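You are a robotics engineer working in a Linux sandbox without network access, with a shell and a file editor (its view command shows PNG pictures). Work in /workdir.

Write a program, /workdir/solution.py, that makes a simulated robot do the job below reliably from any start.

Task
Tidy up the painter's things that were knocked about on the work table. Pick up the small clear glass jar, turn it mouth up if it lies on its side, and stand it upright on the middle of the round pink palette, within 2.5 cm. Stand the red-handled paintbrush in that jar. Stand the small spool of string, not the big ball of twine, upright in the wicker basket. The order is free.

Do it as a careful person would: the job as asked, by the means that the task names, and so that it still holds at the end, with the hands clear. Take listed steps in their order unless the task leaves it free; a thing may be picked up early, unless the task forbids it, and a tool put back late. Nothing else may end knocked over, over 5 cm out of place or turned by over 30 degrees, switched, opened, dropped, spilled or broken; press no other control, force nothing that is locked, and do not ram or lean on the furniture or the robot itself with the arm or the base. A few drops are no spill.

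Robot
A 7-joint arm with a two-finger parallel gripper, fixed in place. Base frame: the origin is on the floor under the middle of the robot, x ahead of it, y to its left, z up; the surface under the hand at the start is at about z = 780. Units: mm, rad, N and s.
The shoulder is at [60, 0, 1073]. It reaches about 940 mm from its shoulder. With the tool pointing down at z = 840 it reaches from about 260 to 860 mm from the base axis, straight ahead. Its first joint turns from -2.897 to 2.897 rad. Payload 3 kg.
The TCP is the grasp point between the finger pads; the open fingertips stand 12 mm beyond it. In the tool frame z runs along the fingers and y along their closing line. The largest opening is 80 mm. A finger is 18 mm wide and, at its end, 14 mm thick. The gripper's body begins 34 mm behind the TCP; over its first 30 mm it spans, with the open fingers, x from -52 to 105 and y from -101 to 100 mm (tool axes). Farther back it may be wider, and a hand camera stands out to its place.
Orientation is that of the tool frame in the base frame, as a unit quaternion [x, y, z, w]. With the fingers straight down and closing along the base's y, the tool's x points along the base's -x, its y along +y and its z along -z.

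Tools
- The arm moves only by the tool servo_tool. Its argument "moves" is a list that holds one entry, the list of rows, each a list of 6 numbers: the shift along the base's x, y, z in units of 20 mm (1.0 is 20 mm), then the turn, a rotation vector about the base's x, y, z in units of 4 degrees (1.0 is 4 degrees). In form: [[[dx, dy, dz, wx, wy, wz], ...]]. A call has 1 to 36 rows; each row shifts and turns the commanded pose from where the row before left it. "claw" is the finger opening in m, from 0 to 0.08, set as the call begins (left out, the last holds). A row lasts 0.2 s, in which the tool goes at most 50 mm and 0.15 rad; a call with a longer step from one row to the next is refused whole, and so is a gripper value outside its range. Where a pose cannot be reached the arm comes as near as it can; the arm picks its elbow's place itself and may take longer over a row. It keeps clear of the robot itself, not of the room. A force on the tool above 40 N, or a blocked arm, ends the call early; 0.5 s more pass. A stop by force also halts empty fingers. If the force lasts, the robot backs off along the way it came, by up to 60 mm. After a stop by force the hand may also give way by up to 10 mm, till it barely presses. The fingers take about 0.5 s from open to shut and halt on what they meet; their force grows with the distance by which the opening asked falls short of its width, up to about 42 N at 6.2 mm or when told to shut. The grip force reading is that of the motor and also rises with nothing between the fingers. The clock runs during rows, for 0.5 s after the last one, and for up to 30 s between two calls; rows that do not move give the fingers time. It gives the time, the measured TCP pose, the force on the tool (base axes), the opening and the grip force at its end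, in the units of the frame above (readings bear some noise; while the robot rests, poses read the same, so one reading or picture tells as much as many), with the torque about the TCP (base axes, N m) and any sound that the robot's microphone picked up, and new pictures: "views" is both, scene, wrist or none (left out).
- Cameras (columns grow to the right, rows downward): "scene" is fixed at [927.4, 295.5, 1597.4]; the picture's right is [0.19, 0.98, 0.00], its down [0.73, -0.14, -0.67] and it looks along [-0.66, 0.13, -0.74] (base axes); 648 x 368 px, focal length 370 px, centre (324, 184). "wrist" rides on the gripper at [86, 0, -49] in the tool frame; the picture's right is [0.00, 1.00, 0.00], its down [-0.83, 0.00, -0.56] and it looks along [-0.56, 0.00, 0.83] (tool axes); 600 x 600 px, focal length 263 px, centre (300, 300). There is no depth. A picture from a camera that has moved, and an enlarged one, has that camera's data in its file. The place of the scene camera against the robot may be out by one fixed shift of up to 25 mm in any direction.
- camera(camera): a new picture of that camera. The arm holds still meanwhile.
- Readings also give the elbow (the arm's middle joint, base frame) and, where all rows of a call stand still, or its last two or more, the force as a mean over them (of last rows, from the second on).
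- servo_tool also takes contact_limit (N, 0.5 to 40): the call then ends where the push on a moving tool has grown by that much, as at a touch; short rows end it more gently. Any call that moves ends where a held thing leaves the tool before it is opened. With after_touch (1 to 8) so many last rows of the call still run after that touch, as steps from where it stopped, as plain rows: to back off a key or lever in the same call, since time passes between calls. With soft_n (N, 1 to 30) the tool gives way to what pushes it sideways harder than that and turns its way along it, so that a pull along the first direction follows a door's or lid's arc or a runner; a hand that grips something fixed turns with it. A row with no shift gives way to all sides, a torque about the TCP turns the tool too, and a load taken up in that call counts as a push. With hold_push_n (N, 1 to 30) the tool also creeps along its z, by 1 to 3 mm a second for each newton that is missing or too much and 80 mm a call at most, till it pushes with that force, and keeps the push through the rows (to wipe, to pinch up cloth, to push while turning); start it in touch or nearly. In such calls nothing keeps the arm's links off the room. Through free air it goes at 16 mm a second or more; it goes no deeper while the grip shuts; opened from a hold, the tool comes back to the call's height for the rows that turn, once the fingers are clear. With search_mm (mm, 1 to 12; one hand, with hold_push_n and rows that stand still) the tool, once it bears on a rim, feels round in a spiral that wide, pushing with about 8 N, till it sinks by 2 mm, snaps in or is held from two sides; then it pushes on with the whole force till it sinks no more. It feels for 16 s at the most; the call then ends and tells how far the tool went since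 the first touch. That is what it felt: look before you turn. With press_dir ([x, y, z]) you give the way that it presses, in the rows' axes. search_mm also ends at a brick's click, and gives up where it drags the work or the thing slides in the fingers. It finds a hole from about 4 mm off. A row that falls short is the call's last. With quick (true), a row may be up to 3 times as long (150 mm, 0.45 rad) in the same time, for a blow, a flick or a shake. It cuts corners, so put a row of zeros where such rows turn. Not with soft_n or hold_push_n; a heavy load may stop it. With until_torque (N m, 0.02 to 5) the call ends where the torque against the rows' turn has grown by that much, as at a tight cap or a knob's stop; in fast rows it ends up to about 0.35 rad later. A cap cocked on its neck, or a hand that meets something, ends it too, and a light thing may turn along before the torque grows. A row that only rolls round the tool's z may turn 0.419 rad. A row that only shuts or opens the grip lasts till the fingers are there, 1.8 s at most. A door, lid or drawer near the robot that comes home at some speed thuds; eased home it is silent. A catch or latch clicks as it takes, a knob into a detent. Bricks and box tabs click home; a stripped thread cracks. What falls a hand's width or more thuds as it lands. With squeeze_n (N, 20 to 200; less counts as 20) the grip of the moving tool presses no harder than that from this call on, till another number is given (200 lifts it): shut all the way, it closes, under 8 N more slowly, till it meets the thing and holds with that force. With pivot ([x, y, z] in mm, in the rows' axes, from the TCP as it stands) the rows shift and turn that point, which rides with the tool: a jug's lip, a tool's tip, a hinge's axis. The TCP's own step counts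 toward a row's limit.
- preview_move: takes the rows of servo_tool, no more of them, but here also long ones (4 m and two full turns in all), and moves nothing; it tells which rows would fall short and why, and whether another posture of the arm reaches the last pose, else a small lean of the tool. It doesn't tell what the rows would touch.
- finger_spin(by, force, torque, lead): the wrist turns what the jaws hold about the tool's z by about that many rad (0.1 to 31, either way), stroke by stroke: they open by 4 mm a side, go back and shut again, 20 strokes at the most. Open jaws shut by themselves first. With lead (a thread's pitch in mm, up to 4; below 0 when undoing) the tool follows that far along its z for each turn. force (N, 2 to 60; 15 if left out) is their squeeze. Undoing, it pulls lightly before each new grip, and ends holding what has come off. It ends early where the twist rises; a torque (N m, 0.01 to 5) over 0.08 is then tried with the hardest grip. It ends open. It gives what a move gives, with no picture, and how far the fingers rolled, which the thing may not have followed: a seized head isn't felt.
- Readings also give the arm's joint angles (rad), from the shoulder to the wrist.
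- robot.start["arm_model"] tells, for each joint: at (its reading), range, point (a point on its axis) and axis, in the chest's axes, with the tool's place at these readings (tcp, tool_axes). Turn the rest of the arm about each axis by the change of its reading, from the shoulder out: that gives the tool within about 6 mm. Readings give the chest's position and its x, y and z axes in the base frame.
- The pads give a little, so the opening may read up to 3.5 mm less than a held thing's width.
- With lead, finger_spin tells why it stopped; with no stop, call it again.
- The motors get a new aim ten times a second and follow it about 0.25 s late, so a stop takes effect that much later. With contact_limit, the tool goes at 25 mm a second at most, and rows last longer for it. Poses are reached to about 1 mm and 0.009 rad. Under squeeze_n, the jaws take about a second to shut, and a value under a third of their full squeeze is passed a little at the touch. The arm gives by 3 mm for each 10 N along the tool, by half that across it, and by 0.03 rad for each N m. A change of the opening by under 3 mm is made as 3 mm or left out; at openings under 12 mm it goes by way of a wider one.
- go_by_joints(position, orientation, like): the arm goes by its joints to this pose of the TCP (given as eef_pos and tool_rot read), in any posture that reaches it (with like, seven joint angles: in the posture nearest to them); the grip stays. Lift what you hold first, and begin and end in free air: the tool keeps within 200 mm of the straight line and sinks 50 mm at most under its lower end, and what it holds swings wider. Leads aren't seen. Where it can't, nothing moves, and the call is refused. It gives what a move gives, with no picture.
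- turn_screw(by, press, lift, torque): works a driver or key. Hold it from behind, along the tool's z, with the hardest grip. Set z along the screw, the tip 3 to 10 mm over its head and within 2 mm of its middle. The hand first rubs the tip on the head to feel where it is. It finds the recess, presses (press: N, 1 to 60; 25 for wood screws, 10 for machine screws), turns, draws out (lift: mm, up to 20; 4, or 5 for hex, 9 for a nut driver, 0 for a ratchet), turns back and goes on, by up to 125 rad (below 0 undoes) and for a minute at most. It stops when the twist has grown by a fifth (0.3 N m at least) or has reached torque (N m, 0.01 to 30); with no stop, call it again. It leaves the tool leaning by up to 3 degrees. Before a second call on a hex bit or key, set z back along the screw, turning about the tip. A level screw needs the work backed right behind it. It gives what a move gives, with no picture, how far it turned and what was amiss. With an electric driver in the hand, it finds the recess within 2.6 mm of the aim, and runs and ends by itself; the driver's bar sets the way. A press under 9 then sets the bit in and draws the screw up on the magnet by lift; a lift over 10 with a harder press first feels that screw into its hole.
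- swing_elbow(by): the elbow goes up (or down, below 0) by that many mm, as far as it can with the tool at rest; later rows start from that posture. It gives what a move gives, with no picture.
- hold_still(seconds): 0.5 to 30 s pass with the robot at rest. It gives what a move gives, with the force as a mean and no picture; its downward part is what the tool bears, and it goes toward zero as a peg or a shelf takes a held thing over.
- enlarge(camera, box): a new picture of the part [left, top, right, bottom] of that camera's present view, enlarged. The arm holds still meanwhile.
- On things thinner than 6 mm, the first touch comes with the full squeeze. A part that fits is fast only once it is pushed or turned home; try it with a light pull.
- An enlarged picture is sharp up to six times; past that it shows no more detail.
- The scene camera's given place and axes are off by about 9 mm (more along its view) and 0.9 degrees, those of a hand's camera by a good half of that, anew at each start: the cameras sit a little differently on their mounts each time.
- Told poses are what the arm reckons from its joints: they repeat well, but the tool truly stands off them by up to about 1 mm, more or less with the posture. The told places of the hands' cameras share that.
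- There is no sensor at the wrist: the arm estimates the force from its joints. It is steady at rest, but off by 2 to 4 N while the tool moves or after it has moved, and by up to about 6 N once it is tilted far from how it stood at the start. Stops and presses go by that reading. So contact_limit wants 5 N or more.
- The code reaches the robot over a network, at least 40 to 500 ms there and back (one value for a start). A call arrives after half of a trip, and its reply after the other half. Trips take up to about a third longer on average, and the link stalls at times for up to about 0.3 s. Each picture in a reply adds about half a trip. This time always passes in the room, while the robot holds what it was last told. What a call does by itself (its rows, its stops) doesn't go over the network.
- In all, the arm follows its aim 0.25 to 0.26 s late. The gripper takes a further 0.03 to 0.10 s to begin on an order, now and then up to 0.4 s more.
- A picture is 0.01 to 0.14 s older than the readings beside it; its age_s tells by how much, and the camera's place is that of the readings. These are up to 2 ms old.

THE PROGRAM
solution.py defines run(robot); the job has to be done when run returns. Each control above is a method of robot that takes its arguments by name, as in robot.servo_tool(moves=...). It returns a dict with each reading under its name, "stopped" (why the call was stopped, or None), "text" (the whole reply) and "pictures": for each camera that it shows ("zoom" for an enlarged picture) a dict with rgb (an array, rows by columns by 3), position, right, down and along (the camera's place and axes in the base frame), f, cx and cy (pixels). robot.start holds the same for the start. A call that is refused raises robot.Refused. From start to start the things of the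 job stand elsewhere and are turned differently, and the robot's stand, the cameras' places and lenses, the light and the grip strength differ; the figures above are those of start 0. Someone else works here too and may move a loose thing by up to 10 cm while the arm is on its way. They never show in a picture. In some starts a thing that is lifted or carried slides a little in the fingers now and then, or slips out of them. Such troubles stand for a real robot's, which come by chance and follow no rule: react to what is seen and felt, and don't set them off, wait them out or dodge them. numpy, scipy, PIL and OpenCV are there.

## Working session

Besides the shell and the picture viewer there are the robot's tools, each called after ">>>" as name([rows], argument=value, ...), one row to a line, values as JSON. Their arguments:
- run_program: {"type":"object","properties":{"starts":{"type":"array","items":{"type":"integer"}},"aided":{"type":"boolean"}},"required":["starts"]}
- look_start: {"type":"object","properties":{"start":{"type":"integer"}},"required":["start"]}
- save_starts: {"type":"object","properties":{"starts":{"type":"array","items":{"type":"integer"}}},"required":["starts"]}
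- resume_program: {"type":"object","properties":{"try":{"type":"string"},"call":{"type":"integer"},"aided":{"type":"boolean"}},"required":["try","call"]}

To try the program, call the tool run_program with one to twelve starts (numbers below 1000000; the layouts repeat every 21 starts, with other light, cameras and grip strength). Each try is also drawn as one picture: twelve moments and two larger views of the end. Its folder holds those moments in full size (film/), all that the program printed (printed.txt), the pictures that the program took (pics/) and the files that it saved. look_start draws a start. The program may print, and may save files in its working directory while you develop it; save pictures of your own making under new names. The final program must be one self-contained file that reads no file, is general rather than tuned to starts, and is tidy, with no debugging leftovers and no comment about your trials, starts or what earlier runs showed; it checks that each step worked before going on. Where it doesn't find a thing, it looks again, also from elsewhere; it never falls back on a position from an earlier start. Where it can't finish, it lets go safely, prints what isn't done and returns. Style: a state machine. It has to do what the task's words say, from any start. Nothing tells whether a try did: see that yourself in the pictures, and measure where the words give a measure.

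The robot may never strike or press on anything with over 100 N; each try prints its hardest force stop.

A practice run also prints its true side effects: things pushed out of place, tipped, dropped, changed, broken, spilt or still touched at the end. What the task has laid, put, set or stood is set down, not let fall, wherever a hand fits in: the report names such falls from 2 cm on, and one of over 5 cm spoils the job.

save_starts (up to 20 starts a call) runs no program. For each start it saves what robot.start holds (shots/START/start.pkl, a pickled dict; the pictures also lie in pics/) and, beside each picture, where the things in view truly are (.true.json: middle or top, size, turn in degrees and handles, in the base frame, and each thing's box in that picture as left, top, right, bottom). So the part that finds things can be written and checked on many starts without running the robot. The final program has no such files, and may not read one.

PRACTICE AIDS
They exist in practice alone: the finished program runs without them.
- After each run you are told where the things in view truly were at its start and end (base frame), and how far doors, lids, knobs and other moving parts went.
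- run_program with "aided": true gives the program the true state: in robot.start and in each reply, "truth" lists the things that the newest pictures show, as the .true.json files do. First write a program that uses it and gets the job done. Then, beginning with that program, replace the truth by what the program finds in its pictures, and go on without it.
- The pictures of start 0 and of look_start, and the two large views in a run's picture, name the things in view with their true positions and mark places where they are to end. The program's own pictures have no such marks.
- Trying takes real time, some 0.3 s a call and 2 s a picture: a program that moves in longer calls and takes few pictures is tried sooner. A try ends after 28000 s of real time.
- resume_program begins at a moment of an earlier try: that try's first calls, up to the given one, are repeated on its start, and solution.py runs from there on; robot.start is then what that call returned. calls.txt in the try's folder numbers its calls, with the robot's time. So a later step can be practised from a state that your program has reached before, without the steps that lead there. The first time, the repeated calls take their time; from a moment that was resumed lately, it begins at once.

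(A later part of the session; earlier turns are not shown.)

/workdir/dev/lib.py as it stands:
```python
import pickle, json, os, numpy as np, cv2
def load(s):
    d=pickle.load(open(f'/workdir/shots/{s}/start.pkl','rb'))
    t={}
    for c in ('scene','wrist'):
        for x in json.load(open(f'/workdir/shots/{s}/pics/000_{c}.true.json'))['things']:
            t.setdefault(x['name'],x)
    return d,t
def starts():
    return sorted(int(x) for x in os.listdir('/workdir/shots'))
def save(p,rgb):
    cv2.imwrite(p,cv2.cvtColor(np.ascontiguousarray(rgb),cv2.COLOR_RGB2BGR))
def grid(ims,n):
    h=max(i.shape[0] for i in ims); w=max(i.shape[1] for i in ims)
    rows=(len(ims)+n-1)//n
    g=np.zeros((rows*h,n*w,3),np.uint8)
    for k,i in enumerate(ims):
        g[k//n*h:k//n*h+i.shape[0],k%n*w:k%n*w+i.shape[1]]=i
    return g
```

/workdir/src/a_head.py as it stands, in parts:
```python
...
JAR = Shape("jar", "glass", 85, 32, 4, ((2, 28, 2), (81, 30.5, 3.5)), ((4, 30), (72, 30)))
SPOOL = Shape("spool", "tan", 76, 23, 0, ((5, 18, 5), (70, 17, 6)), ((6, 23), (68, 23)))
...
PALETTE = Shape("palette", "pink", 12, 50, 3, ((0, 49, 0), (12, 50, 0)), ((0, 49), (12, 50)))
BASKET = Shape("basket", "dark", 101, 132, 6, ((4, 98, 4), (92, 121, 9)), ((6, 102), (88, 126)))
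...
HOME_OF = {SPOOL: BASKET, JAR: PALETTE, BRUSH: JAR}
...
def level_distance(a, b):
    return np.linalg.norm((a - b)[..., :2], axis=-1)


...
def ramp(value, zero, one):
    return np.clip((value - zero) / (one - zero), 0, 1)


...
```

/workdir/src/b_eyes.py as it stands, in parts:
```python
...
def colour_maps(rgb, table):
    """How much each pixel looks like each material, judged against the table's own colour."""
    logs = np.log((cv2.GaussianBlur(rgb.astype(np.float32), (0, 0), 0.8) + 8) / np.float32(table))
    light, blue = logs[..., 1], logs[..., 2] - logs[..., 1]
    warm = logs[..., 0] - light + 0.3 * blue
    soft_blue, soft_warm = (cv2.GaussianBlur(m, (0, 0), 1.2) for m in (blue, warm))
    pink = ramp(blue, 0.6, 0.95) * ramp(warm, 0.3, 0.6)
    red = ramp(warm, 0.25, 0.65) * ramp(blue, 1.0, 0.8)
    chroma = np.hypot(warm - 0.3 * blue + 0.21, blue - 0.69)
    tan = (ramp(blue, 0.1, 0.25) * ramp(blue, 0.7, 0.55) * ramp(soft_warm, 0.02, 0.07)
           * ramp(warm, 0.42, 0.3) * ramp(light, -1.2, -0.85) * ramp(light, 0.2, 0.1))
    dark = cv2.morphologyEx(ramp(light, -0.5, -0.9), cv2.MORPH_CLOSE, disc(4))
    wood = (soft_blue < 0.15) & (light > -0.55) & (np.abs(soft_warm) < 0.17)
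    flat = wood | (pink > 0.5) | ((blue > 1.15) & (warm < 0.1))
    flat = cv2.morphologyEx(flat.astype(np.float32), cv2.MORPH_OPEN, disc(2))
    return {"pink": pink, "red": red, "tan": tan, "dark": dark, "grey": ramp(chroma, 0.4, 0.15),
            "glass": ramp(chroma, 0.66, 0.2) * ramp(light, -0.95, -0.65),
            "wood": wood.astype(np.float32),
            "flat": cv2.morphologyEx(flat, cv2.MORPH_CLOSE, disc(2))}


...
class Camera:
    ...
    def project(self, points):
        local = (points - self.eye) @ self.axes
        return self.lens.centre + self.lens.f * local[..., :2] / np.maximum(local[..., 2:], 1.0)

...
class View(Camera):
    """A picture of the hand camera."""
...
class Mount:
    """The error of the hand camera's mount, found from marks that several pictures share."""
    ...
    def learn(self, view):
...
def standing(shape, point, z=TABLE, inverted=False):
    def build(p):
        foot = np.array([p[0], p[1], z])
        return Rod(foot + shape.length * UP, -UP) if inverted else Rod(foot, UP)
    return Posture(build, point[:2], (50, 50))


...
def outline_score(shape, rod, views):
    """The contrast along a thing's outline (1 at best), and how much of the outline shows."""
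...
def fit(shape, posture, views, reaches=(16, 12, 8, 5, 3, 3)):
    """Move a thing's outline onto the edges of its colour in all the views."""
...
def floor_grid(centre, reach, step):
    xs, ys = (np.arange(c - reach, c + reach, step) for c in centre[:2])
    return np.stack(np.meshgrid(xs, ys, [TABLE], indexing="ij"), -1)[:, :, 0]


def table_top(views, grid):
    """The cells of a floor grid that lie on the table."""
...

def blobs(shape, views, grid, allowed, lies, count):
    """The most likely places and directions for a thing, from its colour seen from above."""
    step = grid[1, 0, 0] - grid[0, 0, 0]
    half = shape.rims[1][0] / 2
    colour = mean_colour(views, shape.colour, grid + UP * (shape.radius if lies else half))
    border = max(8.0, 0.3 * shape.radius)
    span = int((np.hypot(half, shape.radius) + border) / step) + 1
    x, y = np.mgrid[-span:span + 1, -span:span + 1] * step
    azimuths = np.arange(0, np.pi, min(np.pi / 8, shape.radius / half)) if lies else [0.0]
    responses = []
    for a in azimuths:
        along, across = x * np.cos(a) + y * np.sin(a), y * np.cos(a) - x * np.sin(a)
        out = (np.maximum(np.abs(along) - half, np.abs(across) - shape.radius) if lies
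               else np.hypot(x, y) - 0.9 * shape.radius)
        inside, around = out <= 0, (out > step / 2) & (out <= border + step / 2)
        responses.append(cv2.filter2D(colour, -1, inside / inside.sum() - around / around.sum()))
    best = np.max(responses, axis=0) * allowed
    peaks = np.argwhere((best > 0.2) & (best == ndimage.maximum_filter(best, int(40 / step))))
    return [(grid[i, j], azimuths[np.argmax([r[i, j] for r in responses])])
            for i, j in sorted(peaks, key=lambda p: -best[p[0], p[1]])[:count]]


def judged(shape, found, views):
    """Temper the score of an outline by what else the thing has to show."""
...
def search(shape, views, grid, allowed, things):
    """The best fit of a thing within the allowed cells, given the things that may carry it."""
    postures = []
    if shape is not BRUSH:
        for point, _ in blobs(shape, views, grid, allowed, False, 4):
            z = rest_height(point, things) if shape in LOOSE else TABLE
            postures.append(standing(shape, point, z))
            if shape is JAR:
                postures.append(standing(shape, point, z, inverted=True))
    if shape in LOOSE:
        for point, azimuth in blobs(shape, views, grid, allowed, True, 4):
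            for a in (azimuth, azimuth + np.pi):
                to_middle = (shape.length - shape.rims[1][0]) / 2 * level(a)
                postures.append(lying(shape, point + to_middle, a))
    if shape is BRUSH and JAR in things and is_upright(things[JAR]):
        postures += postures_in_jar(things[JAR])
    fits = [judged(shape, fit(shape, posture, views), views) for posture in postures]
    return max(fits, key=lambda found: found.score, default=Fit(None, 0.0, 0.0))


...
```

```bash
STAND_OFF = 85.0


def tightness(gap, least=3.0):
    return np.where(gap > least, 5 * ramp(gap, 25, 0) ** 2, np.inf)


class Planner:
    """Chooses how to grasp a thing, how to set it down, and the way between."""

    def __init__(self, arm, room):
        self.arm, self.room = arm, room

    def route(self, start, goal, load=None, margin=30.0):
        """The lowest way from start to goal that clears the room by the margin."""
        path = self.arm.arc(start, goal, 17)
        points = [HAND, *finger_parts(FULL_OPENING)] + ([surface_points(*load)] if load else [])
        rises = np.arange(0, 330, 15.0)
        gaps = self.room.gap(to_world(path, np.vstack(points))[:, None] + rises[:, None, None] * UP,
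                             ignore=[load.shape] if load else [])
        heights = path[:, 2] + np.max((gaps < margin) * (rises + 15), axis=1)
        for a, b in itertools.combinations(range(len(path)), 2):
            heights[a:b + 1] = np.maximum(heights[a:b + 1],
                                          np.linspace(heights[a], heights[b], b - a + 1))
        path[:, 2] = heights
        return np.vstack([start, path, goal])

    def lifted_clear(self, pose, load=None, margin=30.0):
        return self.route(pose, pose, load, margin)[1]

    def grasps(self, shape, rod):
        """Sets of poses that hold a thing alike, each with a cost for how poor that hold is."""
        if abs(rod.axis[2]) > 0.8:
            end, out = (station(rod, shape.length), UP) if rod.axis[2] > 0 else (rod.foot, UP)
            leans, depths = {SPOOL: ((0, -10, -17, -23, -30), (5, 9, 15)),
                             JAR: ((0, -15, 15, -45, 40), (24,)), BRUSH: ((), ())}[shape]
            for lean, depth in itertools.product(np.radians(leans), depths):
                poses = self.poses_on(shape, end, out, np.pi / 2 - abs(lean), depth, lean,
                                      self.arm.headings(end))
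                yield poses, abs(lean) + 4 * ramp(depth, 15, 0)
            return
        slants, depths = {SPOOL: ((30, 45, 55), (28,)), JAR: ((0, 30, 37, 45, 52), (42,)),
                          BRUSH: ((0, 8, 15, 22, 30), (74, 90))}[shape]
        ends = [(station(rod, shape.length), rod.axis)] + [(rod.foot, -rod.axis)] * (shape is SPOOL)
        for (end, out), side, slant, depth in itertools.product(ends, (1, -1), np.radians(slants),
                                                                depths):
            lean = side * (slant - np.arcsin(out[2]))
            headings = self.arm.headings(end, only=bearing(side * out))
            yield (self.poses_on(shape, end, out, slant, depth, lean, headings),
                   (depth - depths[0]) / 16)

    @staticmethod
    def poses_on(shape, end, out, slant, depth, lean, headings):
        """Poses that take a thing at most this far from an end, without the palm meeting it."""
        bite = 6.0 if shape is JAR and slant < 1.2 else 0.0
        if shape is not BRUSH and slant > 0:
            depth = min(depth, (31 + bite - shape.radius * np.cos(slant)) / np.sin(slant))
        point = end - depth * out
        lowest = TABLE + 1.5 + 12 * np.cos(lean) + 9 * abs(np.sin(lean))
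        poses = np.array([(*point, heading, lean) for heading in headings])
        return backed(poses, max(bite, (lowest - point[2]) / np.cos(lean)))

    def settings(self, load, home):
        """Poses that set a held thing down, at its home or on the table, with their costs."""
        shape, hold = load
        lean, anchor = np.arctan2(-hold.axis[0], -hold.axis[2]), hold.foot
        if home:
            base = self.room.things[HOME_OF[shape]]
            inward = -level(bearing(base.foot - self.arm.shoulder))
            spots = [(station(base, HOME_OF[shape].floor) + short * inward, short / 30)
                     for short in ((0, 14, 26, 36, 46) if shape is SPOOL else (0,))]
        else:
            spots = self.free_spots(shape)
            if shape is not SPOOL:
                lean, anchor = wrap(lean - np.sign(lean) * np.pi / 2), middle(shape, hold)
                spots = [(spot + shape.flank[0][1] * UP, cost) for spot, cost in spots]
        rows = [(*spot, heading, lean, cost) for spot, cost in spots if abs(lean) < 1.65
                for heading in self.arm.headings(spot)]
        poses, cost = np.hsplit(np.array(rows).reshape(-1, 6), [5])
        poses[:, :3] -= tool_axes(poses) @ anchor
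        cost = cost[:, 0] + self.crowding(shape, poses) + tightness(self.room.gap(
            to_world(poses, surface_points(*load)), [shape, HOME_OF[shape]], table=False), 0)
        if not home and shape is not SPOOL:
            beyond = to_world(poses, station(hold, shape.length + np.array([40.0, 100.0])))
            outward = unit(poses[:, :2] - self.arm.shoulder[:2])
            cost += 4 * np.abs(np.sum((tool_axes(poses) @ hold.axis)[:, :2] * outward, 1))
            cost += 5 * ramp(self.room.gap(beyond + 40 * UP, [shape], table=False), 100, 0)
        return poses, cost

    def free_spots(self, shape, count=6):
        """Open places on the table near a thing, with costs."""
        now = middle(shape, self.room.things[shape])
        spots = floor_grid(now, 280, 40).reshape(-1, 3)
        space = np.minimum(self.room.gap(spots[:, None] + 15 * UP, [shape], table=False),
                           self.room.lookup(self.room.inland, spots))
        cost = (level_distance(spots, now) / 150 + 6 * ramp(space, 140, 50)
                + np.abs(level_distance(spots, self.arm.shoulder) - 500) / 70)
        return [(spots[k], cost[k]) for k in np.argsort(cost + 100 * (space < 60))[:count]
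                if space[k] >= 60]

    def crowding(self, shape, poses):
        """A cost for how near the open hand comes to the room at and just before poses."""
        near = np.stack([backed(poses, distance) for distance in (0, 25, 55)], 1)
        hand = self.room.gap(to_world(near, HAND), [shape])
        fingers = self.room.gap(to_world(near, np.vstack(finger_parts(OPENING[shape]))), [shape],
                                table=False)
        return tightness(np.minimum(hand, fingers).min(1), 1.0)

    def with_strain(self, poses, cost, pose, joints):
        """Add what it costs the arm to be at the poses; drop those that it can't take."""
        poses, cost = poses[np.isfinite(cost)], cost[np.isfinite(cost)]
        if len(poses):
            cost = cost + self.arm.strain(joints, self.arm.arc(pose, poses, 16), self.room, 15)
        return poses[np.isfinite(cost)], cost[np.isfinite(cost)]

    def plans(self, shape, home, pose, joints):
        """Ways to move a thing, best first, each with the whole path of the hand."""
        rod, plans = self.room.things[shape], []
        for grasps, flaw in self.grasps(shape, rod):
            load = Load(shape, rod_in_tool(grasps[0], rod))
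            if shape is SPOOL and load.hold.axis[2] > 0:
                load = Load(shape, Rod(station(load.hold, shape.length), -load.hold.axis))
            cost = flaw + self.crowding(shape, grasps)
            if shape is BRUSH:
                cost += tightness(distance_to(shape, rod, to_world(grasps, HAND)).min(1) + 6)
            grasps, grasp_cost = self.with_strain(grasps, cost, pose, joints)
            if not len(grasps):
                continue
            settings, set_cost = self.with_strain(*self.settings(load, home), pose, joints)
            cost = (grasp_cost[:, None] + set_cost + 0.1 * np.abs(grasps[:, None, 3] - pose[3])
                    + 0.5 * np.abs(grasps[:, None, 3] - settings[:, 3]))
            for g, s in zip(*np.unravel_index(np.argsort(cost, axis=None)[:6], cost.shape)):
                plans.append(Plan(cost[g, s], grasps[g], load, settings[s], home))
        plans = sorted(plans, key=lambda plan: plan.cost)[:24]
        paths = [np.vstack([self.route(pose, backed(plan.grasp, STAND_OFF)), plan.grasp,
                            self.delivery(plan.grasp, plan)]) for plan in plans]
        return self.ranked(plans, paths, joints)

    def replans(self, plan, pose, joints):
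        """Ways to set down what is held, best first, each with the rest of the path."""
        settings, cost = self.with_strain(*self.settings(plan.load, plan.home), pose, joints)
        cost += 1.5 * np.abs(settings[:, 3] - plan.setting[3])
        plans = [plan._replace(cost=cost[k], setting=settings[k]) for k in np.argsort(cost)[:8]]
        return self.ranked(plans, [self.delivery(pose, other) for other in plans], joints)

    def delivery(self, start, plan):
        return np.vstack([self.route(start, self.hover(plan), plan.load, 20), plan.setting,
                          backed(plan.setting, STAND_OFF)])

    def hover(self, plan):
        """The pose from which the thing goes straight down to its place."""
        rim = HOME_OF[plan.load.shape].length if plan.home else 0
        return shifted(plan.setting, (rim + 20) * UP)

    def ranked(self, plans, paths, joints):
        if not plans:
            return []
        dense = np.array([resampled(path, 90) for path in paths])
        cost = [plan.cost for plan in plans] + self.arm.strain(joints, dense, self.room)
        return [(plans[k], paths[k]) for k in np.argsort(cost) if np.isfinite(cost[k])]


def path_marks(path):
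    """The distance along a path at each of its poses; a radian counts as 300 mm."""
    steps = np.diff(path, axis=0)
    return np.append(0, np.cumsum(np.maximum(np.linalg.norm(steps[:, :3], axis=1),
                                             300 * np.linalg.norm(steps[:, 3:], axis=1)) + 1e-6))


def resampled(path, count, eased=False):
    """So many poses along a path, without its first; eased, they crowd toward its ends."""
    marks, share = path_marks(path), np.arange(1, count + 1) / count
    if eased:
        share = share - 0.3 * np.sin(2 * np.pi * share) / (2 * np.pi)
    return np.stack([np.interp(share * marks[-1], marks, column) for column in path.T], 1)

E
cat > src/d_job.py <<'E'

# ------------------------------------------------------------------------------------ motion

class Interrupted(Exception):
    """A move did not go as it was meant to."""


class Hand:
    """Moves the tool, works the fingers and takes the pictures."""

    MAX_ROWS, REST = 36, [0.0] * 6

    def __init__(self, robot, shoulder):
        self.robot, self.reply = robot, robot.start
        self.heading = (bearing(np.array(self.reply["eef_pos"]) - shoulder) + np.pi
                        - self.joints[6])
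        self.mount = Mount()
        self.view = View(self.reply, self.mount.error, (230, 190, 95))
        self.mount.learn(self.view)

    @property
    def joints(self):
        return np.array(self.reply["joint angles"])

    @property
    def opening(self):
        return self.reply["width"]

    @property
    def pose(self):
        x, y, z = Rotation.from_quat(self.reply["tool_rot"]).as_matrix().T
        heading = self.heading + wrap(np.arctan2(y[0], -y[1]) - self.heading)
        return np.array([*self.reply["eef_pos"], heading, np.arctan2(-x[2], -z[2])])

    def rows(self, poses):
        places = np.vstack([self.reply["eef_pos"], poses[:, :3]])
        turns = Rotation.concatenate([Rotation.from_quat([self.reply["tool_rot"]]),
                                      Rotation.from_matrix(tool_axes(poses))])
        return np.c_[np.diff(places, axis=0) / 20,
                     (turns[1:] * turns[:-1].inv()).as_rotvec(degrees=True) / 4].tolist()

    def servo(self, rows, **options):
        last_joint = self.joints[6] - self.joints[0] - self.joints[2]
        heading = self.pose[3]
        try:
            self.reply = self.robot.servo_tool(moves=[rows], **options)
        except self.robot.Refused as refusal:
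            raise Interrupted(str(refusal)) from refusal
        self.heading = heading + last_joint - (self.joints[6] - self.joints[0] - self.joints[2])
        return self.reply["stopped"]

    def can_follow(self, path):
        try:
            preview = self.robot.preview_move(moves=[self.rows(resampled(path, self.MAX_ROWS))])
        except self.robot.Refused:
            return False
        return not str(preview.get("would fall short", "")).startswith("row")

    def glide(self, path, stride=32.0, **options):
        """Go along a path, by at most about this many mm in a row."""
        path = np.vstack([self.pose, path])
        poses = resampled(path, int(path_marks(path)[-1] / stride) + 2, eased=True)
        for part in np.array_split(poses, (len(poses) - 1) // self.MAX_ROWS + 1):
            if stopped := self.servo(self.rows(part), **options):
                raise Interrupted(stopped)
        if np.linalg.norm(self.pose[:3] - path[-1, :3]) > 6:
            raise Interrupted("the arm fell short")

    def feel_to(self, pose, stride, limit=7.0):
        """Creep to a pose, but stop at a touch. Tells how many mm were left."""
        path = np.vstack([self.pose, pose])
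        count = min(int(path_marks(path)[-1] / stride) + 1, self.MAX_ROWS)
        self.servo(self.rows(resampled(path, count)), contact_limit=limit)
        return np.linalg.norm(self.pose[:3] - pose[:3])

    def set_fingers(self, opening, rows=3):
        self.servo([self.REST] * rows, claw=opening / 1000)

    def look(self):
        self.reply = {**self.reply, **self.robot.camera(camera="wrist")}
        self.view = View(self.reply, self.mount.error, self.view.table)
        return self.view

    def camera_at(self, pose):
        """The camera as it would be at a pose."""
        now, tool = self.view, tool_axes(pose)
        return Camera(pose[:3] + tool @ CAMERA, tool @ now.tool.T @ now.told_axes, now.lens,
                      self.mount.error, pose[:3], tool, self.opening)


# ----------------------------------------------------------------------------------- the job

class State(Enum):
    SURVEY = auto()
    CHOOSE = auto()
    INSPECT = auto()
    PLAN = auto()
    APPROACH = auto()
    GRASP = auto()
    CARRY = auto()
    SET_DOWN = auto()
    RELEASE = auto()
    RECOVER = auto()
    FINISH = auto()
    END = auto()


GOOD_SCORE = {PALETTE: 0.3, BASKET: 0.5, BRUSH: 0.35, JAR: 0.3, SPOOL: 0.45}
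WORDS = {SPOOL: "the spool does not stand in the basket",
         JAR: "the jar does not stand on the middle of the palette",
         BRUSH: "the brush does not stand in the jar"}


class Job:
    MAX_STEPS, MAX_TRIES = 220, 7

    def __init__(self, robot):
        self.arm = Arm(robot.start)
        self.hand = Hand(robot, self.arm.shoulder)
        self.centre = self.work_centre(robot.start)
        self.things, self.views, self.tries = {}, [], Counter()
        self.planner = self.shape = self.plan = self.load = None

    def run(self):
        state = State.SURVEY
        for step in itertools.count():
            if step == self.MAX_STEPS:
                state = State.FINISH
            if state is State.END:
                return
            try:
                state = getattr(self, state.name.lower())()
            except Interrupted as trouble:
                print(f"{state.name.lower()} was interrupted: {trouble}")
                state = State.END if state is State.FINISH else State.RECOVER

    def work_centre(self, start):
        """Where to begin looking: toward the pink in the scene picture, or under the hand."""
        picture, point = start["pictures"]["scene"], np.array(start["eef_pos"])
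        table = table_colour(picture["rgb"])
        if table is not None:
            count, _, stats, middles = cv2.connectedComponentsWithStats(
                (colour_maps(picture["rgb"], table)["pink"] > 0.9).astype(np.uint8))
            if count > 1:
                column, row = middles[1 + np.argmax(stats[1:, cv2.CC_STAT_AREA])]
                ray = (picture["f"] * picture["along"] + (column - picture["cx"]) * picture["right"]
                       + (row - picture["cy"]) * picture["down"])
                pink = picture["position"] + ray * (TABLE - picture["position"][2]) / ray[2]
                if level_distance(pink, self.arm.shoulder) < 900:
                    point = pink
        return self.arm.shoulder + 500 * level(bearing(point - self.arm.shoulder))

    def travel(self, goal, **options):
        start = self.hand.pose
        if self.load:
            self.hand.glide(self.planner.route(start, goal, self.load, 20), 24, **options)
        elif self.planner:
            self.hand.glide(self.planner.route(start, goal), **options)
        else:
            self.hand.glide(self.arm.arc(start, goal, 9), **options)

    def look_from(self, eye, lean):
        pose = np.array([*eye, bearing(eye - self.arm.shoulder) + np.pi, lean])
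        pose[:3] -= tool_axes(pose) @ CAMERA
        self.travel(self.planner.lifted_clear(pose) if self.planner else pose,
                    claw=FULL_OPENING / 1000)
        view = self.hand.look()
        self.hand.mount.learn(view)
        view.remount(self.hand.mount.error)
        self.views.append(view)
        return view

    def sweep(self, stops):
        """Look from high up, at stops given as (turn from the centre, distance, lean)."""
        ahead = bearing(self.centre - self.arm.shoulder)
        if bearing(self.hand.pose[:3] - self.arm.shoulder) > ahead:
            stops = stops[::-1]
        for turn, distance, lean in stops:
            eye = self.arm.shoulder + distance * level(ahead + turn)
            self.look_from(np.append(eye[:2], TABLE + 480), lean)

    def look_closely(self, shape):
        """Two near views of a thing, one from either side."""
        rod = self.things[shape]
        point, height = middle(shape, rod), 340 if shape is BASKET else 250
        outward = level(bearing(point - self.arm.shoulder))
        aside = level(bearing(rod.axis)) if shape is JAR and abs(rod.axis[2]) < 0.7 else np.cross(
            UP, outward)
        views = []
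        for side in sorted((-1, 1), key=lambda s: s * aside @ (point - self.hand.pose[:3])):
            rel = point + 70 * side * aside - self.arm.shoulder
            distance = np.clip(level_distance(rel, 0) - 20, 290, 620)
            eye = np.append((self.arm.shoulder + distance * level(bearing(rel)))[:2], TABLE + height)
            lean = np.arctan2((point - eye) @ outward, height) - 0.33
            views.append(self.look_from(eye, np.clip(lean, -0.35, 0.2)))
        return views

    def find_all(self):
        grid = floor_grid(self.centre, Room.REACH, 4.0)
        allowed = (ndimage.binary_dilation(table_top(self.views, grid), iterations=3)
                   & (level_distance(grid, self.arm.shoulder) < 1050))
        before, self.things = self.things, {}
        for shape in (PALETTE, BASKET, SPOOL, JAR, BRUSH):
            found = search(shape, self.views, grid, allowed, self.things)
            if shape in before:
                again = refit(shape, before[shape], self.views, self.things)
                found = again if again.score > found.score - 0.05 else found
            if found.score > GOOD_SCORE[shape]:
                self.things[shape] = found.rod

    def find_again(self, shape, views):
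        """Update a thing from near views. Tells how far it has moved, or None if it is gone."""
        rod = self.things[shape]
        found = refit(shape, rod, views, self.things)
        if len(views) > 1 or found.score < 1.3 * GOOD_SCORE[shape]:
            grid = floor_grid(middle(shape, rod), 150 + shape.length / 2 + shape.radius, 4.0)
            other = search(shape, views, grid, level_distance(grid, middle(shape, rod)) < 160,
                           self.things)
            found = other if other.score > found.score + 0.01 else found
        if found.score < GOOD_SCORE[shape]:
            return None
        self.things[shape] = found.rod
        return max(np.linalg.norm(station(found.rod, s) - station(rod, s)) for s in (0, shape.length))

    def is_home(self, shape):
        if shape not in self.things or HOME_OF[shape] not in self.things:
            return False
        rod, base = self.things[shape], self.things[HOME_OF[shape]]
        off = level_distance(rod.foot, base.foot)
        if shape is BRUSH:
            at_rim = station(rod, (JAR.length - JAR.floor) / max(rod.axis[2], 0.1))
            return is_upright(base) and max(off, level_distance(at_rim, base.foot)) < JAR.radius + 4
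        return is_upright(rod) and off < (65 if shape is SPOOL else 17)

    def survey(self):
        self.views = []
        self.sweep([(-0.6, 430, -0.2), (-0.1, 520, 0.0), (0.1, 320, -0.33), (0.6, 430, -0.2)])
        self.find_all()
        if len(self.things) < len(SHAPES):
            self.sweep([(-1.1, 460, -0.15), (-0.35, 590, 0.05), (0.35, 590, 0.05),
                        (1.1, 460, -0.15)])
            self.find_all()
        self.planner = Planner(self.arm, Room(self.views, self.centre, self.things))
        return State.CHOOSE

    def choose(self):
        ready = [shape for shape in LOOSE
                 if shape in self.things and HOME_OF[shape] in self.things
                 and not self.is_home(shape) and self.tries[shape] < self.MAX_TRIES
                 and (shape is not BRUSH or self.is_home(JAR))]
        if not ready:
            self.tries[None] += 1
            unsure = len(self.things) < len(SHAPES) and self.tries[None] < 2
            return State.SURVEY if unsure else State.FINISH
        self.shape = min(ready, key=lambda shape: self.tries[shape] // 3)
        self.tries[self.shape] += 1
        return State.INSPECT

    def inspect(self):
        for shape in (HOME_OF[self.shape], self.shape):
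            if self.find_again(shape, self.look_closely(shape)) is None:
                del self.things[shape]
                return State.SURVEY
        if self.is_home(self.shape):
            return State.CHOOSE
        self.planner = Planner(self.arm, Room(self.views, self.centre, self.things))
        return State.PLAN

    def first_possible(self, ways):
        return next((plan for plan, path in ways[:8] if self.hand.can_follow(path)), None)

    def plan_(self):
        for home in (True, False):
            self.plan = self.first_possible(
                self.planner.plans(self.shape, home, self.hand.pose, self.hand.joints))
            if self.plan:
                return State.APPROACH
        return State.SURVEY

    def approach(self):
        rod = self.things[self.shape]
        self.travel(backed(self.plan.grasp, STAND_OFF), claw=OPENING[self.shape] / 1000)
        moved = self.find_again(self.shape, [self.hand.look()])
        if moved is None or moved > 8:
            self.withdraw(0)
            return State.SURVEY
        shift = middle(self.shape, self.things[self.shape]) - middle(self.shape, rod)
        self.plan = self.plan._replace(grasp=shifted(self.plan.grasp, shift * (1, 1, 0)))
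        return State.GRASP

    def holds(self):
        return abs(self.hand.opening - 2 * self.shape.flank[0][1]) < 7

    def grasp(self):
        self.hand.glide(backed(self.plan.grasp, 45), 16)
        if self.hand.feel_to(self.plan.grasp, 4) > 4:
            raise Interrupted("the hand met something")
        self.hand.set_fingers(0, 5)
        if not self.holds():
            raise Interrupted(f"the fingers closed to {self.hand.opening} mm")
        self.load = self.plan.load
        self.hand.glide(shifted(self.hand.pose, 25 * UP), 8)
        return State.CARRY

    def lookout(self):
        """A pose near the hover from which the camera sees the thing's home."""
        hover, base = self.planner.hover(self.plan), HOME_OF[self.shape]
        behind = -unit(tool_axes(hover)[:, 2] * (1, 1, 0) + 1e-3 * (hover[:3] - self.arm.shoulder))
        best, best_worth = hover, -np.inf
        for back, up in itertools.product((0, 50, 100, 150), (0, 40, 80)):
            pose = self.planner.lifted_clear(shifted(hover, back * behind * (1, 1, 0) + up * UP),
                                             self.load, 15)
            camera = self.hand.camera_at(pose)
            camera.hide(self.shape, rod_in_world(pose, self.load.hold))
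            seen = camera.sees(camera.project(outline(base, self.things[base], camera.eye)[0]))
            worth = (min(seen.mean(), 0.6) - back / 1500 - (pose[2] - hover[2]) / 600
                     - 0.02 * self.arm.strain(self.hand.joints, self.arm.arc(
                         self.hand.pose, pose[None], 20), self.planner.room, 19)[0])
            if worth > best_worth:
                best, best_worth = pose, worth
        return best

    def check_hold(self):
        """Look at the held thing and learn how it sits in the fingers now."""
        view = self.hand.look()
        if not self.holds():
            raise Interrupted("the thing has left the fingers")
        found = max((fit(self.shape, gripped(view, self.load.hold, turn), [view])
                     for turn in (0, -0.2, 0.2, -0.4, 0.4)), key=lambda f: f.score)
        if found.score > GOOD_SCORE[self.shape]:
            self.load = Load(self.shape, rod_in_tool(self.hand.pose, found.rod))
        view.hide(self.shape, rod_in_world(self.hand.pose, self.load.hold))
        return view

    def carry(self):
        self.travel(self.lookout() if self.plan.home else self.planner.hover(self.plan))
        view = self.check_hold()
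        moved = self.find_again(HOME_OF[self.shape], [view]) if self.plan.home else 0
        if moved is None:
            raise Interrupted("the place to set it on is gone")
        plan = self.first_possible(self.planner.replans(self.plan._replace(load=self.load),
                                                        self.hand.pose, self.hand.joints))
        if plan is None:
            raise Interrupted("no way to set it down")
        self.plan = plan
        return State.CARRY if moved > 15 else State.SET_DOWN

    def set_down(self):
        setting = self.plan.setting
        self.travel(self.planner.hover(self.plan))
        self.check_hold()
        if self.hand.feel_to(shifted(setting, 12 * UP), 5) > 4:
            raise Interrupted("met something on the way down")
        self.hand.feel_to(shifted(setting, -6 * UP), 1.5, 6)
        self.hand.look()
        return State.RELEASE

    def withdraw(self, distance=STAND_OFF):
        pose = backed(self.hand.pose, distance)
        self.hand.glide(np.array([pose, self.planner.lifted_clear(pose)]), 14)

    def release(self):
        self.things[self.shape] = rod_in_world(self.hand.pose, self.load.hold)
        self.hand.set_fingers(OPENING[self.shape], 5)
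        self.load = None
        self.withdraw()
        return State.SURVEY

    def recover(self):
        if self.load and self.holds():
            self.hand.glide(self.planner.lifted_clear(self.hand.pose, self.load), 10)
            return State.CARRY
        self.load = None
        self.hand.set_fingers(OPENING.get(self.shape, FULL_OPENING))
        if self.planner:
            self.withdraw(50)
        return State.SURVEY

    def finish(self):
        left = [WORDS[shape] for shape in LOOSE if not self.is_home(shape)]
        print("Not done: " + "; ".join(left) if left else "Done.")
        return State.END


def run(robot):
    Job(robot).run()
E
sed -i 's/    PLAN = auto()/    PREPARE = auto()/; s/State.PLAN/State.PREPARE/; s/def plan_(self)/def prepare(self)/' src/d_job.py
cat > src/z_dev.py <<'E'


# ======================= development harness (not part of the final program) =======================
import pickle as _pk, time as _tm, traceback as _tb, os as _os
np.set_printoptions(precision=2, suppress=True, linewidth=220)
_NAME = {'jar': 'brush jar', 'spool': 'string spool', 'brush': 'wash brush', 'palette': 'round palette', 'basket': 'wicker basket'}
_LOG, _TRUTH, _LINES = [], {}, []
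def _say(*a):
    _LINES.append(' '.join(str(x) for x in a))
    if _os.environ.get('DEVOUT'): print(_LINES[-1])
class _Rec:
    def __init__(s, robot):
        s._r, s.start, s.Refused = robot, robot.start, robot.Refused
        _LOG.append(('start', {}, robot.start)); s._note(robot.start)
    def _note(s, r):
        for t in r.get('truth') or []:
            if t['name'] in _NAME.values() or t['name'] == 'wash brush jar':
                if t['name'] == 'wicker basket' and 'centre' in t: continue
                _TRUTH[t['name']] = t
    def __getattr__(s, n):
        def call(**k):
            try: r = getattr(s._r, n)(**k)
            except s.Refused as e:
                _LOG.append((n, k, str(e))); _say('   REFUSED', n, e); raise
            _LOG.append((n, k, r)); s._note(r)
            if n == 'servo_tool' and (r['stopped'] or 'contact_limit' in k or not np.any(k['moves'][0])):
                _say(f"   #{len(_LOG)-1} t={r['clock']} z={r['eef_pos'][2]} w={r['width']} ff={r['finger_force']} F={r['contact_force']} q={np.array(r['joint angles'])}", r['stopped'] or '')
            if 'sound' in r['text']: _say('   SOUND', [l for l in r['text'].split('\n') if 'sound' in l])
            if n == 'preview_move' and 'would fall short: row' in r['text']: _say('   preview', r['text'][:170])
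            return r
        return call
def _err(shape, rod):
    t = _TRUTH.get(_NAME[shape.name])
    if not t or rod is None: return ''
    return f"err {(middle(shape, rod) - t['centre']) if 'centre' in t else (rod.foot - t['top'])[:2]} tilt{t.get('tilt')}".replace('  ', ' ')
def _wrap(cls, name, after=None, before=None):
    f = getattr(cls, name)
    def g(self, *a, **k):
        if before: before(self, *a)
        t = _tm.process_time()
        try: r = f(self, *a, **k)
        except Interrupted as e:
            _say('   !!', name, e); raise
        if after: after(self, r, _tm.process_time() - t, *a)
        return r
    setattr(cls, name, g)
for _s in State:
    if _s is not State.END:
        _wrap(Job, _s.name.lower(), before=lambda j, n=_s.name: _say(f"{n} #{len(_LOG)-1} t={j.hand.reply['clock']}", j.shape.name if j.shape else ''))
_search, _refit = search, refit
def search(shape, views, *a):
    r = _search(shape, views, *a)
    _say(f'   search {shape.name} {r.score:.2f} seen {r.seen:.1f}', *((middle(shape, r.rod).round(0), r.rod.axis, _err(shape, r.rod)) if r.rod else ())); return r
def refit(shape, rod, views, *a):
    r = _refit(shape, rod, views, *a)
    _say(f'   refit {shape.name} {r.score:.2f} seen {r.seen:.1f}', middle(shape, r.rod).round(0), r.rod.axis, _err(shape, r.rod)); return r
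def _plan(j, p, dt, *a):
    if p: _say(f'   plan cost {p.cost:.1f} of {len(a[0])} home={p.home} g={p.grasp[:3].round(0)}{np.degrees(p.grasp[3:]).round(0)} s={p.setting[:3].round(0)}{np.degrees(p.setting[3:]).round(0)} hold={p.load.hold.foot.round(1)}')
    else: _say('   no plan of', len(a[0]))
_wrap(Job, 'first_possible', _plan)
_wrap(Job, 'check_hold', lambda j, v, dt: _say('   hold', j.load.hold.foot.round(1), f'{np.degrees(np.arctan2(-j.load.hold.axis[0], -j.load.hold.axis[2])):.1f}', 'at', j.hand.pose[:3].round(0), _err(j.shape, rod_in_world(j.hand.pose, j.load.hold))))
_run = run
def run(robot):
    try: _run(_Rec(robot))
    except Exception:
        _say(_tb.format_exc()); print(_tb.format_exc()[-600:])
    finally:
        if not _os.environ.get('DEVOUT'):
            open('dev.txt', 'w').write('\n'.join(_LINES) + '\n'); _pk.dump(_LOG, open('log.pkl', 'wb'))
E
cat > build.sh <<'E'
#!/bin/bash
cd /workdir
if [ "$1" = final ]; then cat src/a_head.py src/b_eyes.py src/c_plan.py src/d_job.py > solution.py
else cat src/a_head.py src/b_eyes.py src/c_plan.py src/d_job.py src/z_dev.py > solution.py; fi
python3 -m py_compile solution.py && wc -l solution.py
E
chmod +x build.sh; ./build.sh
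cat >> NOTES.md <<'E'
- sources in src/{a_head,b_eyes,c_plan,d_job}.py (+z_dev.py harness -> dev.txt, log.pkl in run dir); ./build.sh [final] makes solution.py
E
cat > dev/t2.py <<'E'
import sys,time; sys.path.insert(0,'/workdir/dev')
from lib import *
exec(''.join(open(f'/workdir/src/{n}.py').read() for n in ('a_head','b_eyes','c_plan','d_job')))
np.set_printoptions(precision=2,suppress=True,linewidth=200)
NAME={'jar':'brush jar','spool':'string spool','brush':'wash brush','palette':'round palette','basket':'wicker basket'}
ims=[]
for s in (4,11,15):
    o=dict(pickle.load(open(f'/workdir/runs/004_start{s}/data.pkl','rb')))
    T={}
    for r in o.values():
        for t in r['truth']: T.setdefault(t['name'],t)
    m=Mount(); V={}
    for k,r in o.items():
        V[k]=View(r,m.error,None); m.learn(V[k])
    vs=[V[k] for k in ('s0','s1','s2','s3')]
    C=np.array(T['round palette']['centre'])
    G=floor_grid(C,760,4.); top=ndimage.binary_dilation(table_top(vs,G),iterations=3); things={}
    for sh in (PALETTE,BASKET,SPOOL,JAR,BRUSH):
        f=search(sh,vs,G,top,things); t=T[NAME[sh.name]]; c=np.array(t.get('centre',t.get('top')))
        print(s,sh.name,f"{f.score:.2f} {np.round(middle(sh,f.rod)-c,1)} {f.rod.axis}")
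        g=floor_grid(c,200,4.); things[sh]=search(sh,list(V.values()),g,np.ones(g.shape[:2]),things).rod
    t0=time.time(); room=Room(vs+[V['jar1'],V['jar2'],V['b0']],C,things); print('room',time.time()-t0)
    h=((room.clutter<0)*np.arange(1,33)*8).max(2); im=cv2.applyColorMap(np.clip(h,0,255).astype(np.uint8),cv2.COLORMAP_TURBO)[...,::-1].copy(); im[(h==0)&(room.inland[...,0]>0)]=255
    im=cv2.resize(im,None,fx=2.5,fy=2.5,interpolation=0)
    for sh,r in things.items():
        p=(middle(sh,r)-room.origin)/8*2.5; cv2.circle(im,(int(p[1]),int(p[0])),int(sh.radius/8*2.5),(255,0,255),1)
    ims.append(im)
    arm=Arm(o['start']); P=Planner(arm,room); r=o['s3']; R=Rotation.from_quat(r['tool_rot']).as_matrix()
    pose=np.array([*r['eef_pos'],bearing(np.array(r['eef_pos'])-arm.shoulder)+np.pi,np.radians(-20)])
    for sh in LOOSE:
        for home in (True,False):
            t0=time.time(); W=P.plans(sh,home,pose,np.array(r['joint angles']))
            print('  ',sh.name,home,len(W),round(time.time()-t0,1),*[f"{p.cost:.1f} g{p.grasp[:3].round()}{np.degrees(p.grasp[3:]).round()} s{p.setting[:3].round()}{np.degrees(p.setting[3:]).round()}" for p,_ in W[:1]])
        if sh is JAR: things[JAR]=Rod(things[PALETTE].foot+3*UP,UP)
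save('/workdir/dev/t.png',grid(ims,3))
E
python3 dev/t2.py
```

```text
1318 solution.py
4 palette 0.99 [-0.2 -0.4  0. ] [0. 0. 1.]
4 basket 0.91 [-2.4  1.5 44.5] [0. 0. 1.]
4 spool 0.96 [-1.  0.  0.] [0. 0. 1.]
4 jar 0.74 [ 0.1  2.5 -0.1] [0.01 1.   0.02]
4 brush 0.99 [1.8 1.  0.6] [0.9  0.45 0.  ]
room 0.34078431129455566
   spool True 24 2.0 3.4 g[337. 304. 841.][287. -10.] s[866.  57. 847.][318. -10.]
   spool False 24 2.2 2.3 g[337. 304. 841.][243. -10.] s[377. 384. 841.][246. -10.]
   jar True 18 1.0 2.9 g[481.  13. 820.][269. -40.] s[518. 235. 852.][282.  45.]
   jar False 24 1.4 6.2 g[481.  13. 820.][269. -32.] s[602.  14. 815.][268. -37.]
   brush True 0 0.3
   brush False 24 2.4 3.9 g[451.  80. 795.][206. -15.] s[597.  41. 795.][113. -15.]
11 palette 0.94 [-0.7 -0.8  0. ] [0. 0. 1.]
11 basket 0.97 [-2.2 -2.4 44.5] [0. 0. 1.]
11 spool 0.93 [-0.  -2.2  0. ] [0. 0. 1.]
11 jar 0.39 [372.4 710.4 -12.6] [0.44 0.9  0.01]
11 brush 0.98 [-3.9 -1.2  0.7] [-1.   -0.08  0.  ]
room 0.3377251625061035
   spool True 24 2.1 4.4 g[ 74. 463. 841.][388. -17.] s[676. 581. 847.][402. -17.]
   spool False 24 2.0 4.6 g[ 74. 463. 841.][373. -10.] s[114. 583. 841.][384. -10.]
   jar True 22 1.2 4.6 g[529. 315. 849.][258. -45.] s[401. 476. 852.][190. -45.]
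   jar False 6 0.5 14.7 g[530. 314. 848.][422.  40.] s[388. 286. 814.][322. -50.]
   brush True 0 0.3
   brush False 24 2.2 4.1 g[216. 452. 795.][365.  -8.] s[381. 310. 795.][325.  -8.]
15 palette 0.73 [-0.3  0.6  0. ] [0. 0. 1.]
15 basket 0.95 [-2.8  0.8 44.5] [0. 0. 1.]
15 spool 0.52 [509.8 481.2 -14.7] [ 0.91 -0.41 -0.01]
15 jar 0.82 [-0.1  1.3  0.6] [-0.02  0.97  0.25]
15 brush 0.91 [-0.1  1.9  0.7] [0.49 0.87 0.  ]
room 0.30890870094299316
   spool True 18 1.7 10.2 g[293. 404. 851.][344. -17.] s[877. 225. 857.][374. -17.]
   spool False 24 2.1 3.0 g[293. 404. 841.][210.   0.] s[373. 444. 841.][205.  -0.]
   jar True 17 1.0 3.9 g[483. 239. 832.][271. -29.] s[468. 275. 852.][393.  45.]
   jar False 24 1.4 5.3 g[484. 213. 826.][ 91. -16.] s[644. 215. 816.][111.   0.]
   brush True 0 0.3
   brush False 24 2.2 7.3 g[316. 211. 796.][241. -22.] s[441. 445. 796.][316. -22.]
```

View /workdir/dev/t.png

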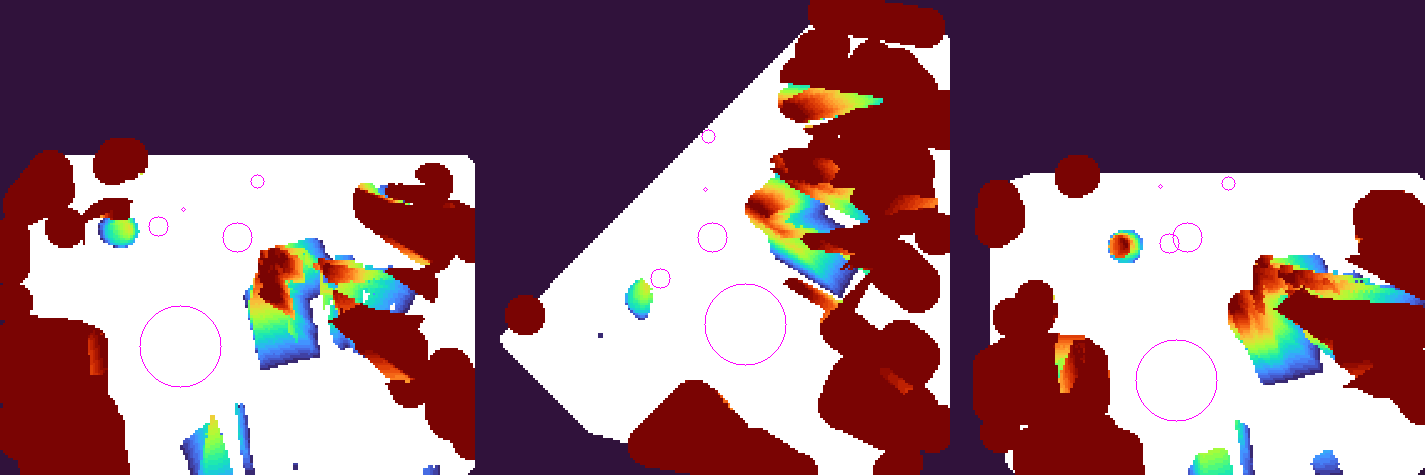

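```bash
cd /workdir; cat > dev/t3.py <<'E'
import sys,time; sys.path.insert(0,'/workdir/dev')
from lib import *
exec(''.join(open(f'/workdir/src/{n}.py').read() for n in ('a_head','b_eyes','c_plan','d_job')))
np.set_printoptions(precision=2,suppress=True,linewidth=200)
ims=[]
def crop(v,img,c,half,S=200):
    uv=v.project(c); k=S/(2*half)
    M=np.array([[k,0,-(uv[0]-.5-half)*k],[0,k,-(uv[1]-.5-half)*k]])
    return cv2.warpAffine(img,M,(S,S),flags=cv2.INTER_LINEAR)
for s,sh,c in ((11,JAR,np.array([527,313,823.])),(15,SPOOL,np.array([294,403,818.]))):
    o=dict(pickle.load(open(f'/workdir/runs/004_start{s}/data.pkl','rb')))
    m=Mount(); V={}
    for k,r in o.items():
        V[k]=View(r,m.error,None); m.learn(V[k])
    vs=[V[k] for k in ('s0','s1','s2','s3')]
    f=fit(sh,standing(sh,c),vs); print(f, judged(sh,f,vs).score,[outline_score(sh,f.rod,[v]) for v in vs])
    G=floor_grid(c,760,4.); top=ndimage.binary_dilation(table_top(vs,G),iterations=3)
    print(blobs(sh,vs,G,top,False,8))
    for v in vs:
        ims.append(crop(v,v.rgb,c,45)); ims.append(crop(v,(np.dstack([v.maps['tan'],v.maps['glass'],v.clear*.3])*255).astype(np.uint8),c,45))
save('/workdir/dev/t.png',grid(ims,8))
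E
python3 dev/t3.py
```

```text
Fit(rod=Rod(foot=array([529.57, 309.65, 780.  ]), axis=array([0., 0., 1.])), score=np.float32(0.56221783), seen=3.8680203045685277) 0.5337556650164654 [(np.float32(0.4668641), 1.0), (np.float32(0.49794292), 1.0), (np.float32(0.6527932), 1.0), (np.float32(0.6438157), 0.8686868686868687)]
[(array([ 823., -103.,  780.]), 0.0), (array([1067.,  141.,  780.]), 0.0), (array([1095.,  385.,  780.]), 0.0), (array([-93., 753., 780.]), 0.0), (array([ 963., 1033.,  780.]), 0.0), (array([515., 313., 780.]), 0.0), (array([1183.,  957.,  780.]), 0.0), (array([1067., 1069.,  780.]), 0.0)]
Fit(rod=Rod(foot=array([292.76, 403.98, 780.  ]), axis=array([0., 0., 1.])), score=np.float32(0.83880913), seen=3.5733333333333333) 0.83880913 [(np.float32(0.85042995), 0.9066666666666666), (np.float32(0.6951714), 0.6666666666666666), (np.float32(0.9791094), 1.0), (np.float32(0.7837309), 1.0)]
[(array([654., 983., 780.]), 0.0), (array([618., 911., 780.]), 0.0), (array([586., 787., 780.]), 0.0), (array([686., 967., 780.]), 0.0), (array([654., 903., 780.]), 0.0), (array([774., 859., 780.]), 0.0), (array([766., 919., 780.]), 0.0), (array([882., 859., 780.]), 0.0)]
```

View /workdir/dev/t.png

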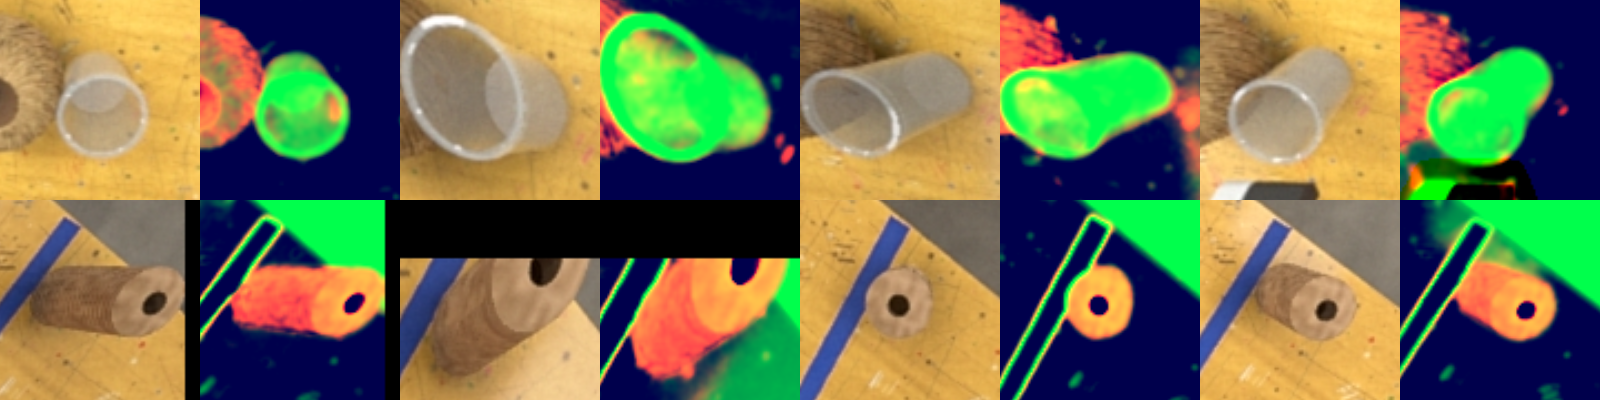

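```bash
cd /workdir; python3 - <<'E'
p='src/b_eyes.py'; s=open(p).read()
s=s.replace('''    chroma = np.hypot(warm - 0.3 * blue + 0.21, blue - 0.69)
''','''    off_grey = warm - 0.3 * blue + 0.21, blue - 0.69
    chroma, white = np.hypot(*off_grey), light + np.minimum(np.minimum(*off_grey), 0)
''')
s=s.replace('''ramp(chroma, 0.66, 0.2) * ramp(light, -0.95, -0.65)''','''ramp(chroma, 0.66, 0.2) * ramp(white, -0.75, -0.4)''')
s=s.replace('''    flat = wood | (pink > 0.5) |''','''    sheen = (soft_blue < 0.45) & (light > 0.2 * soft_blue) & (np.abs(soft_warm) < 0.06)
    flat = wood | sheen | (pink > 0.5) |''')
s=s.replace('blobs(shape, views, grid, allowed, False, 4)','blobs(shape, views, grid, allowed, False)').replace('blobs(shape, views, grid, allowed, True, 4)','blobs(shape, views, grid, allowed, True)').replace('lies, count):','lies, count=8):')
s=s.replace('''    fits = [judged(shape, fit(shape, posture, views), views) for posture in postures]
    return max(''','''    fits = [judged(shape, fit(shape, posture, views), views) for posture in postures]
    return max(''')
open(p,'w').write(s)
p='src/c_plan.py'; s=open(p).read()
s=s.replace('''[shape, HOME_OF[shape]], table=False), 0)''','''[shape, *under], table=False), 0)''')
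s=s.replace('''        cost = cost[:, 0] + self.crowding''','''        under = (HOME_OF[shape], PALETTE) if home else ()
        cost = cost[:, 0] + self.crowding''')
s=s.replace("yield poses, abs(lean) + 4 *","yield poses, (3 if shape is JAR else 1) * abs(lean) + 4 *")
open(p,'w').write(s)
p='src/d_job.py'; s=open(p).read()
s=s.replace('''        allowed = (ndimage.binary_dilation(table_top(self.views, grid), iterations=3)
                   & (level_distance(grid, self.arm.shoulder) < 1050))
''','''        on_table = ndimage.binary_dilation(table_top(self.views, grid), iterations=3)
''')
s=s.replace('''            found = search(shape, self.views, grid, allowed, self.things)
''','''            allowed = level_distance(grid, self.arm.shoulder) < (1050 if shape is BASKET else 830)
            if shape is SPOOL and BASKET in self.things:
                allowed |= level_distance(grid, self.things[BASKET].foot) < 80
            found = search(shape, self.views, grid, on_table & allowed, self.things)
''')
open(p,'w').write(s)
E
./build.sh; python3 dev/t2.py | grep -v False
```

```text
1323 solution.py
4 palette 0.99 [-0.2 -0.4  0. ] [0. 0. 1.]
4 basket 0.91 [-2.4  1.5 44.5] [0. 0. 1.]
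4 spool 0.96 [-1.  0.  0.] [0. 0. 1.]
4 jar 0.83 [-0.   2.  -0.1] [-0.    1.    0.02]
4 brush 0.99 [1.8 1.  0.6] [0.9  0.45 0.  ]
room 0.32450151443481445
   spool True 24 1.9 3.4 g[337. 304. 841.][287. -10.] s[866.  57. 847.][318. -10.]
   jar True 18 1.0 2.9 g[481.  13. 818.][270. -41.] s[516. 235. 852.][267.  45.]
   brush True 24 1.8 0.5 g[453.  81. 796.][206. -22.] s[514. 230. 917.][253.  68.]
11 palette 0.94 [-0.7 -0.8  0. ] [0. 0. 1.]
11 basket 0.97 [-2.2 -2.4 44.5] [0. 0. 1.]
11 spool 0.93 [-0.  -2.2  0. ] [0. 0. 1.]
11 jar 0.59 [ 2.3 -3.5 -0.5] [0. 0. 1.]
11 brush 0.98 [-3.9 -1.2  0.7] [-1.   -0.08  0.  ]
room 0.33297109603881836
   spool True 24 2.0 4.4 g[ 74. 463. 841.][388. -17.] s[676. 581. 847.][402. -17.]
   jar True 22 1.2 6.2 g[529. 315. 849.][258. -45.] s[401. 476. 852.][190. -45.]
   brush True 22 1.7 0.5 g[215. 452. 795.][365. -15.] s[405. 472. 915.][339.  75.]
15 palette 0.73 [-0.3  0.6  0. ] [0. 0. 1.]
15 basket 0.95 [-2.8  0.8 44.5] [0. 0. 1.]
15 spool 0.52 [509.8 481.2 -14.7] [ 0.91 -0.41 -0.01]
15 jar 0.88 [-0.4  1.1  1.1] [-0.02  0.96  0.26]
15 brush 0.91 [-0.1  1.9  0.7] [0.49 0.87 0.  ]
room 0.29279279708862305
   spool True 18 1.7 10.2 g[293. 404. 851.][344. -17.] s[877. 225. 857.][374. -17.]
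   jar True 17 1.0 3.9 g[483. 239. 831.][271. -30.] s[468. 275. 852.][393.  45.]
   brush True 22 1.8 1.2 g[316. 211. 796.][241. -22.] s[473. 269. 917.][333.  68.]
```

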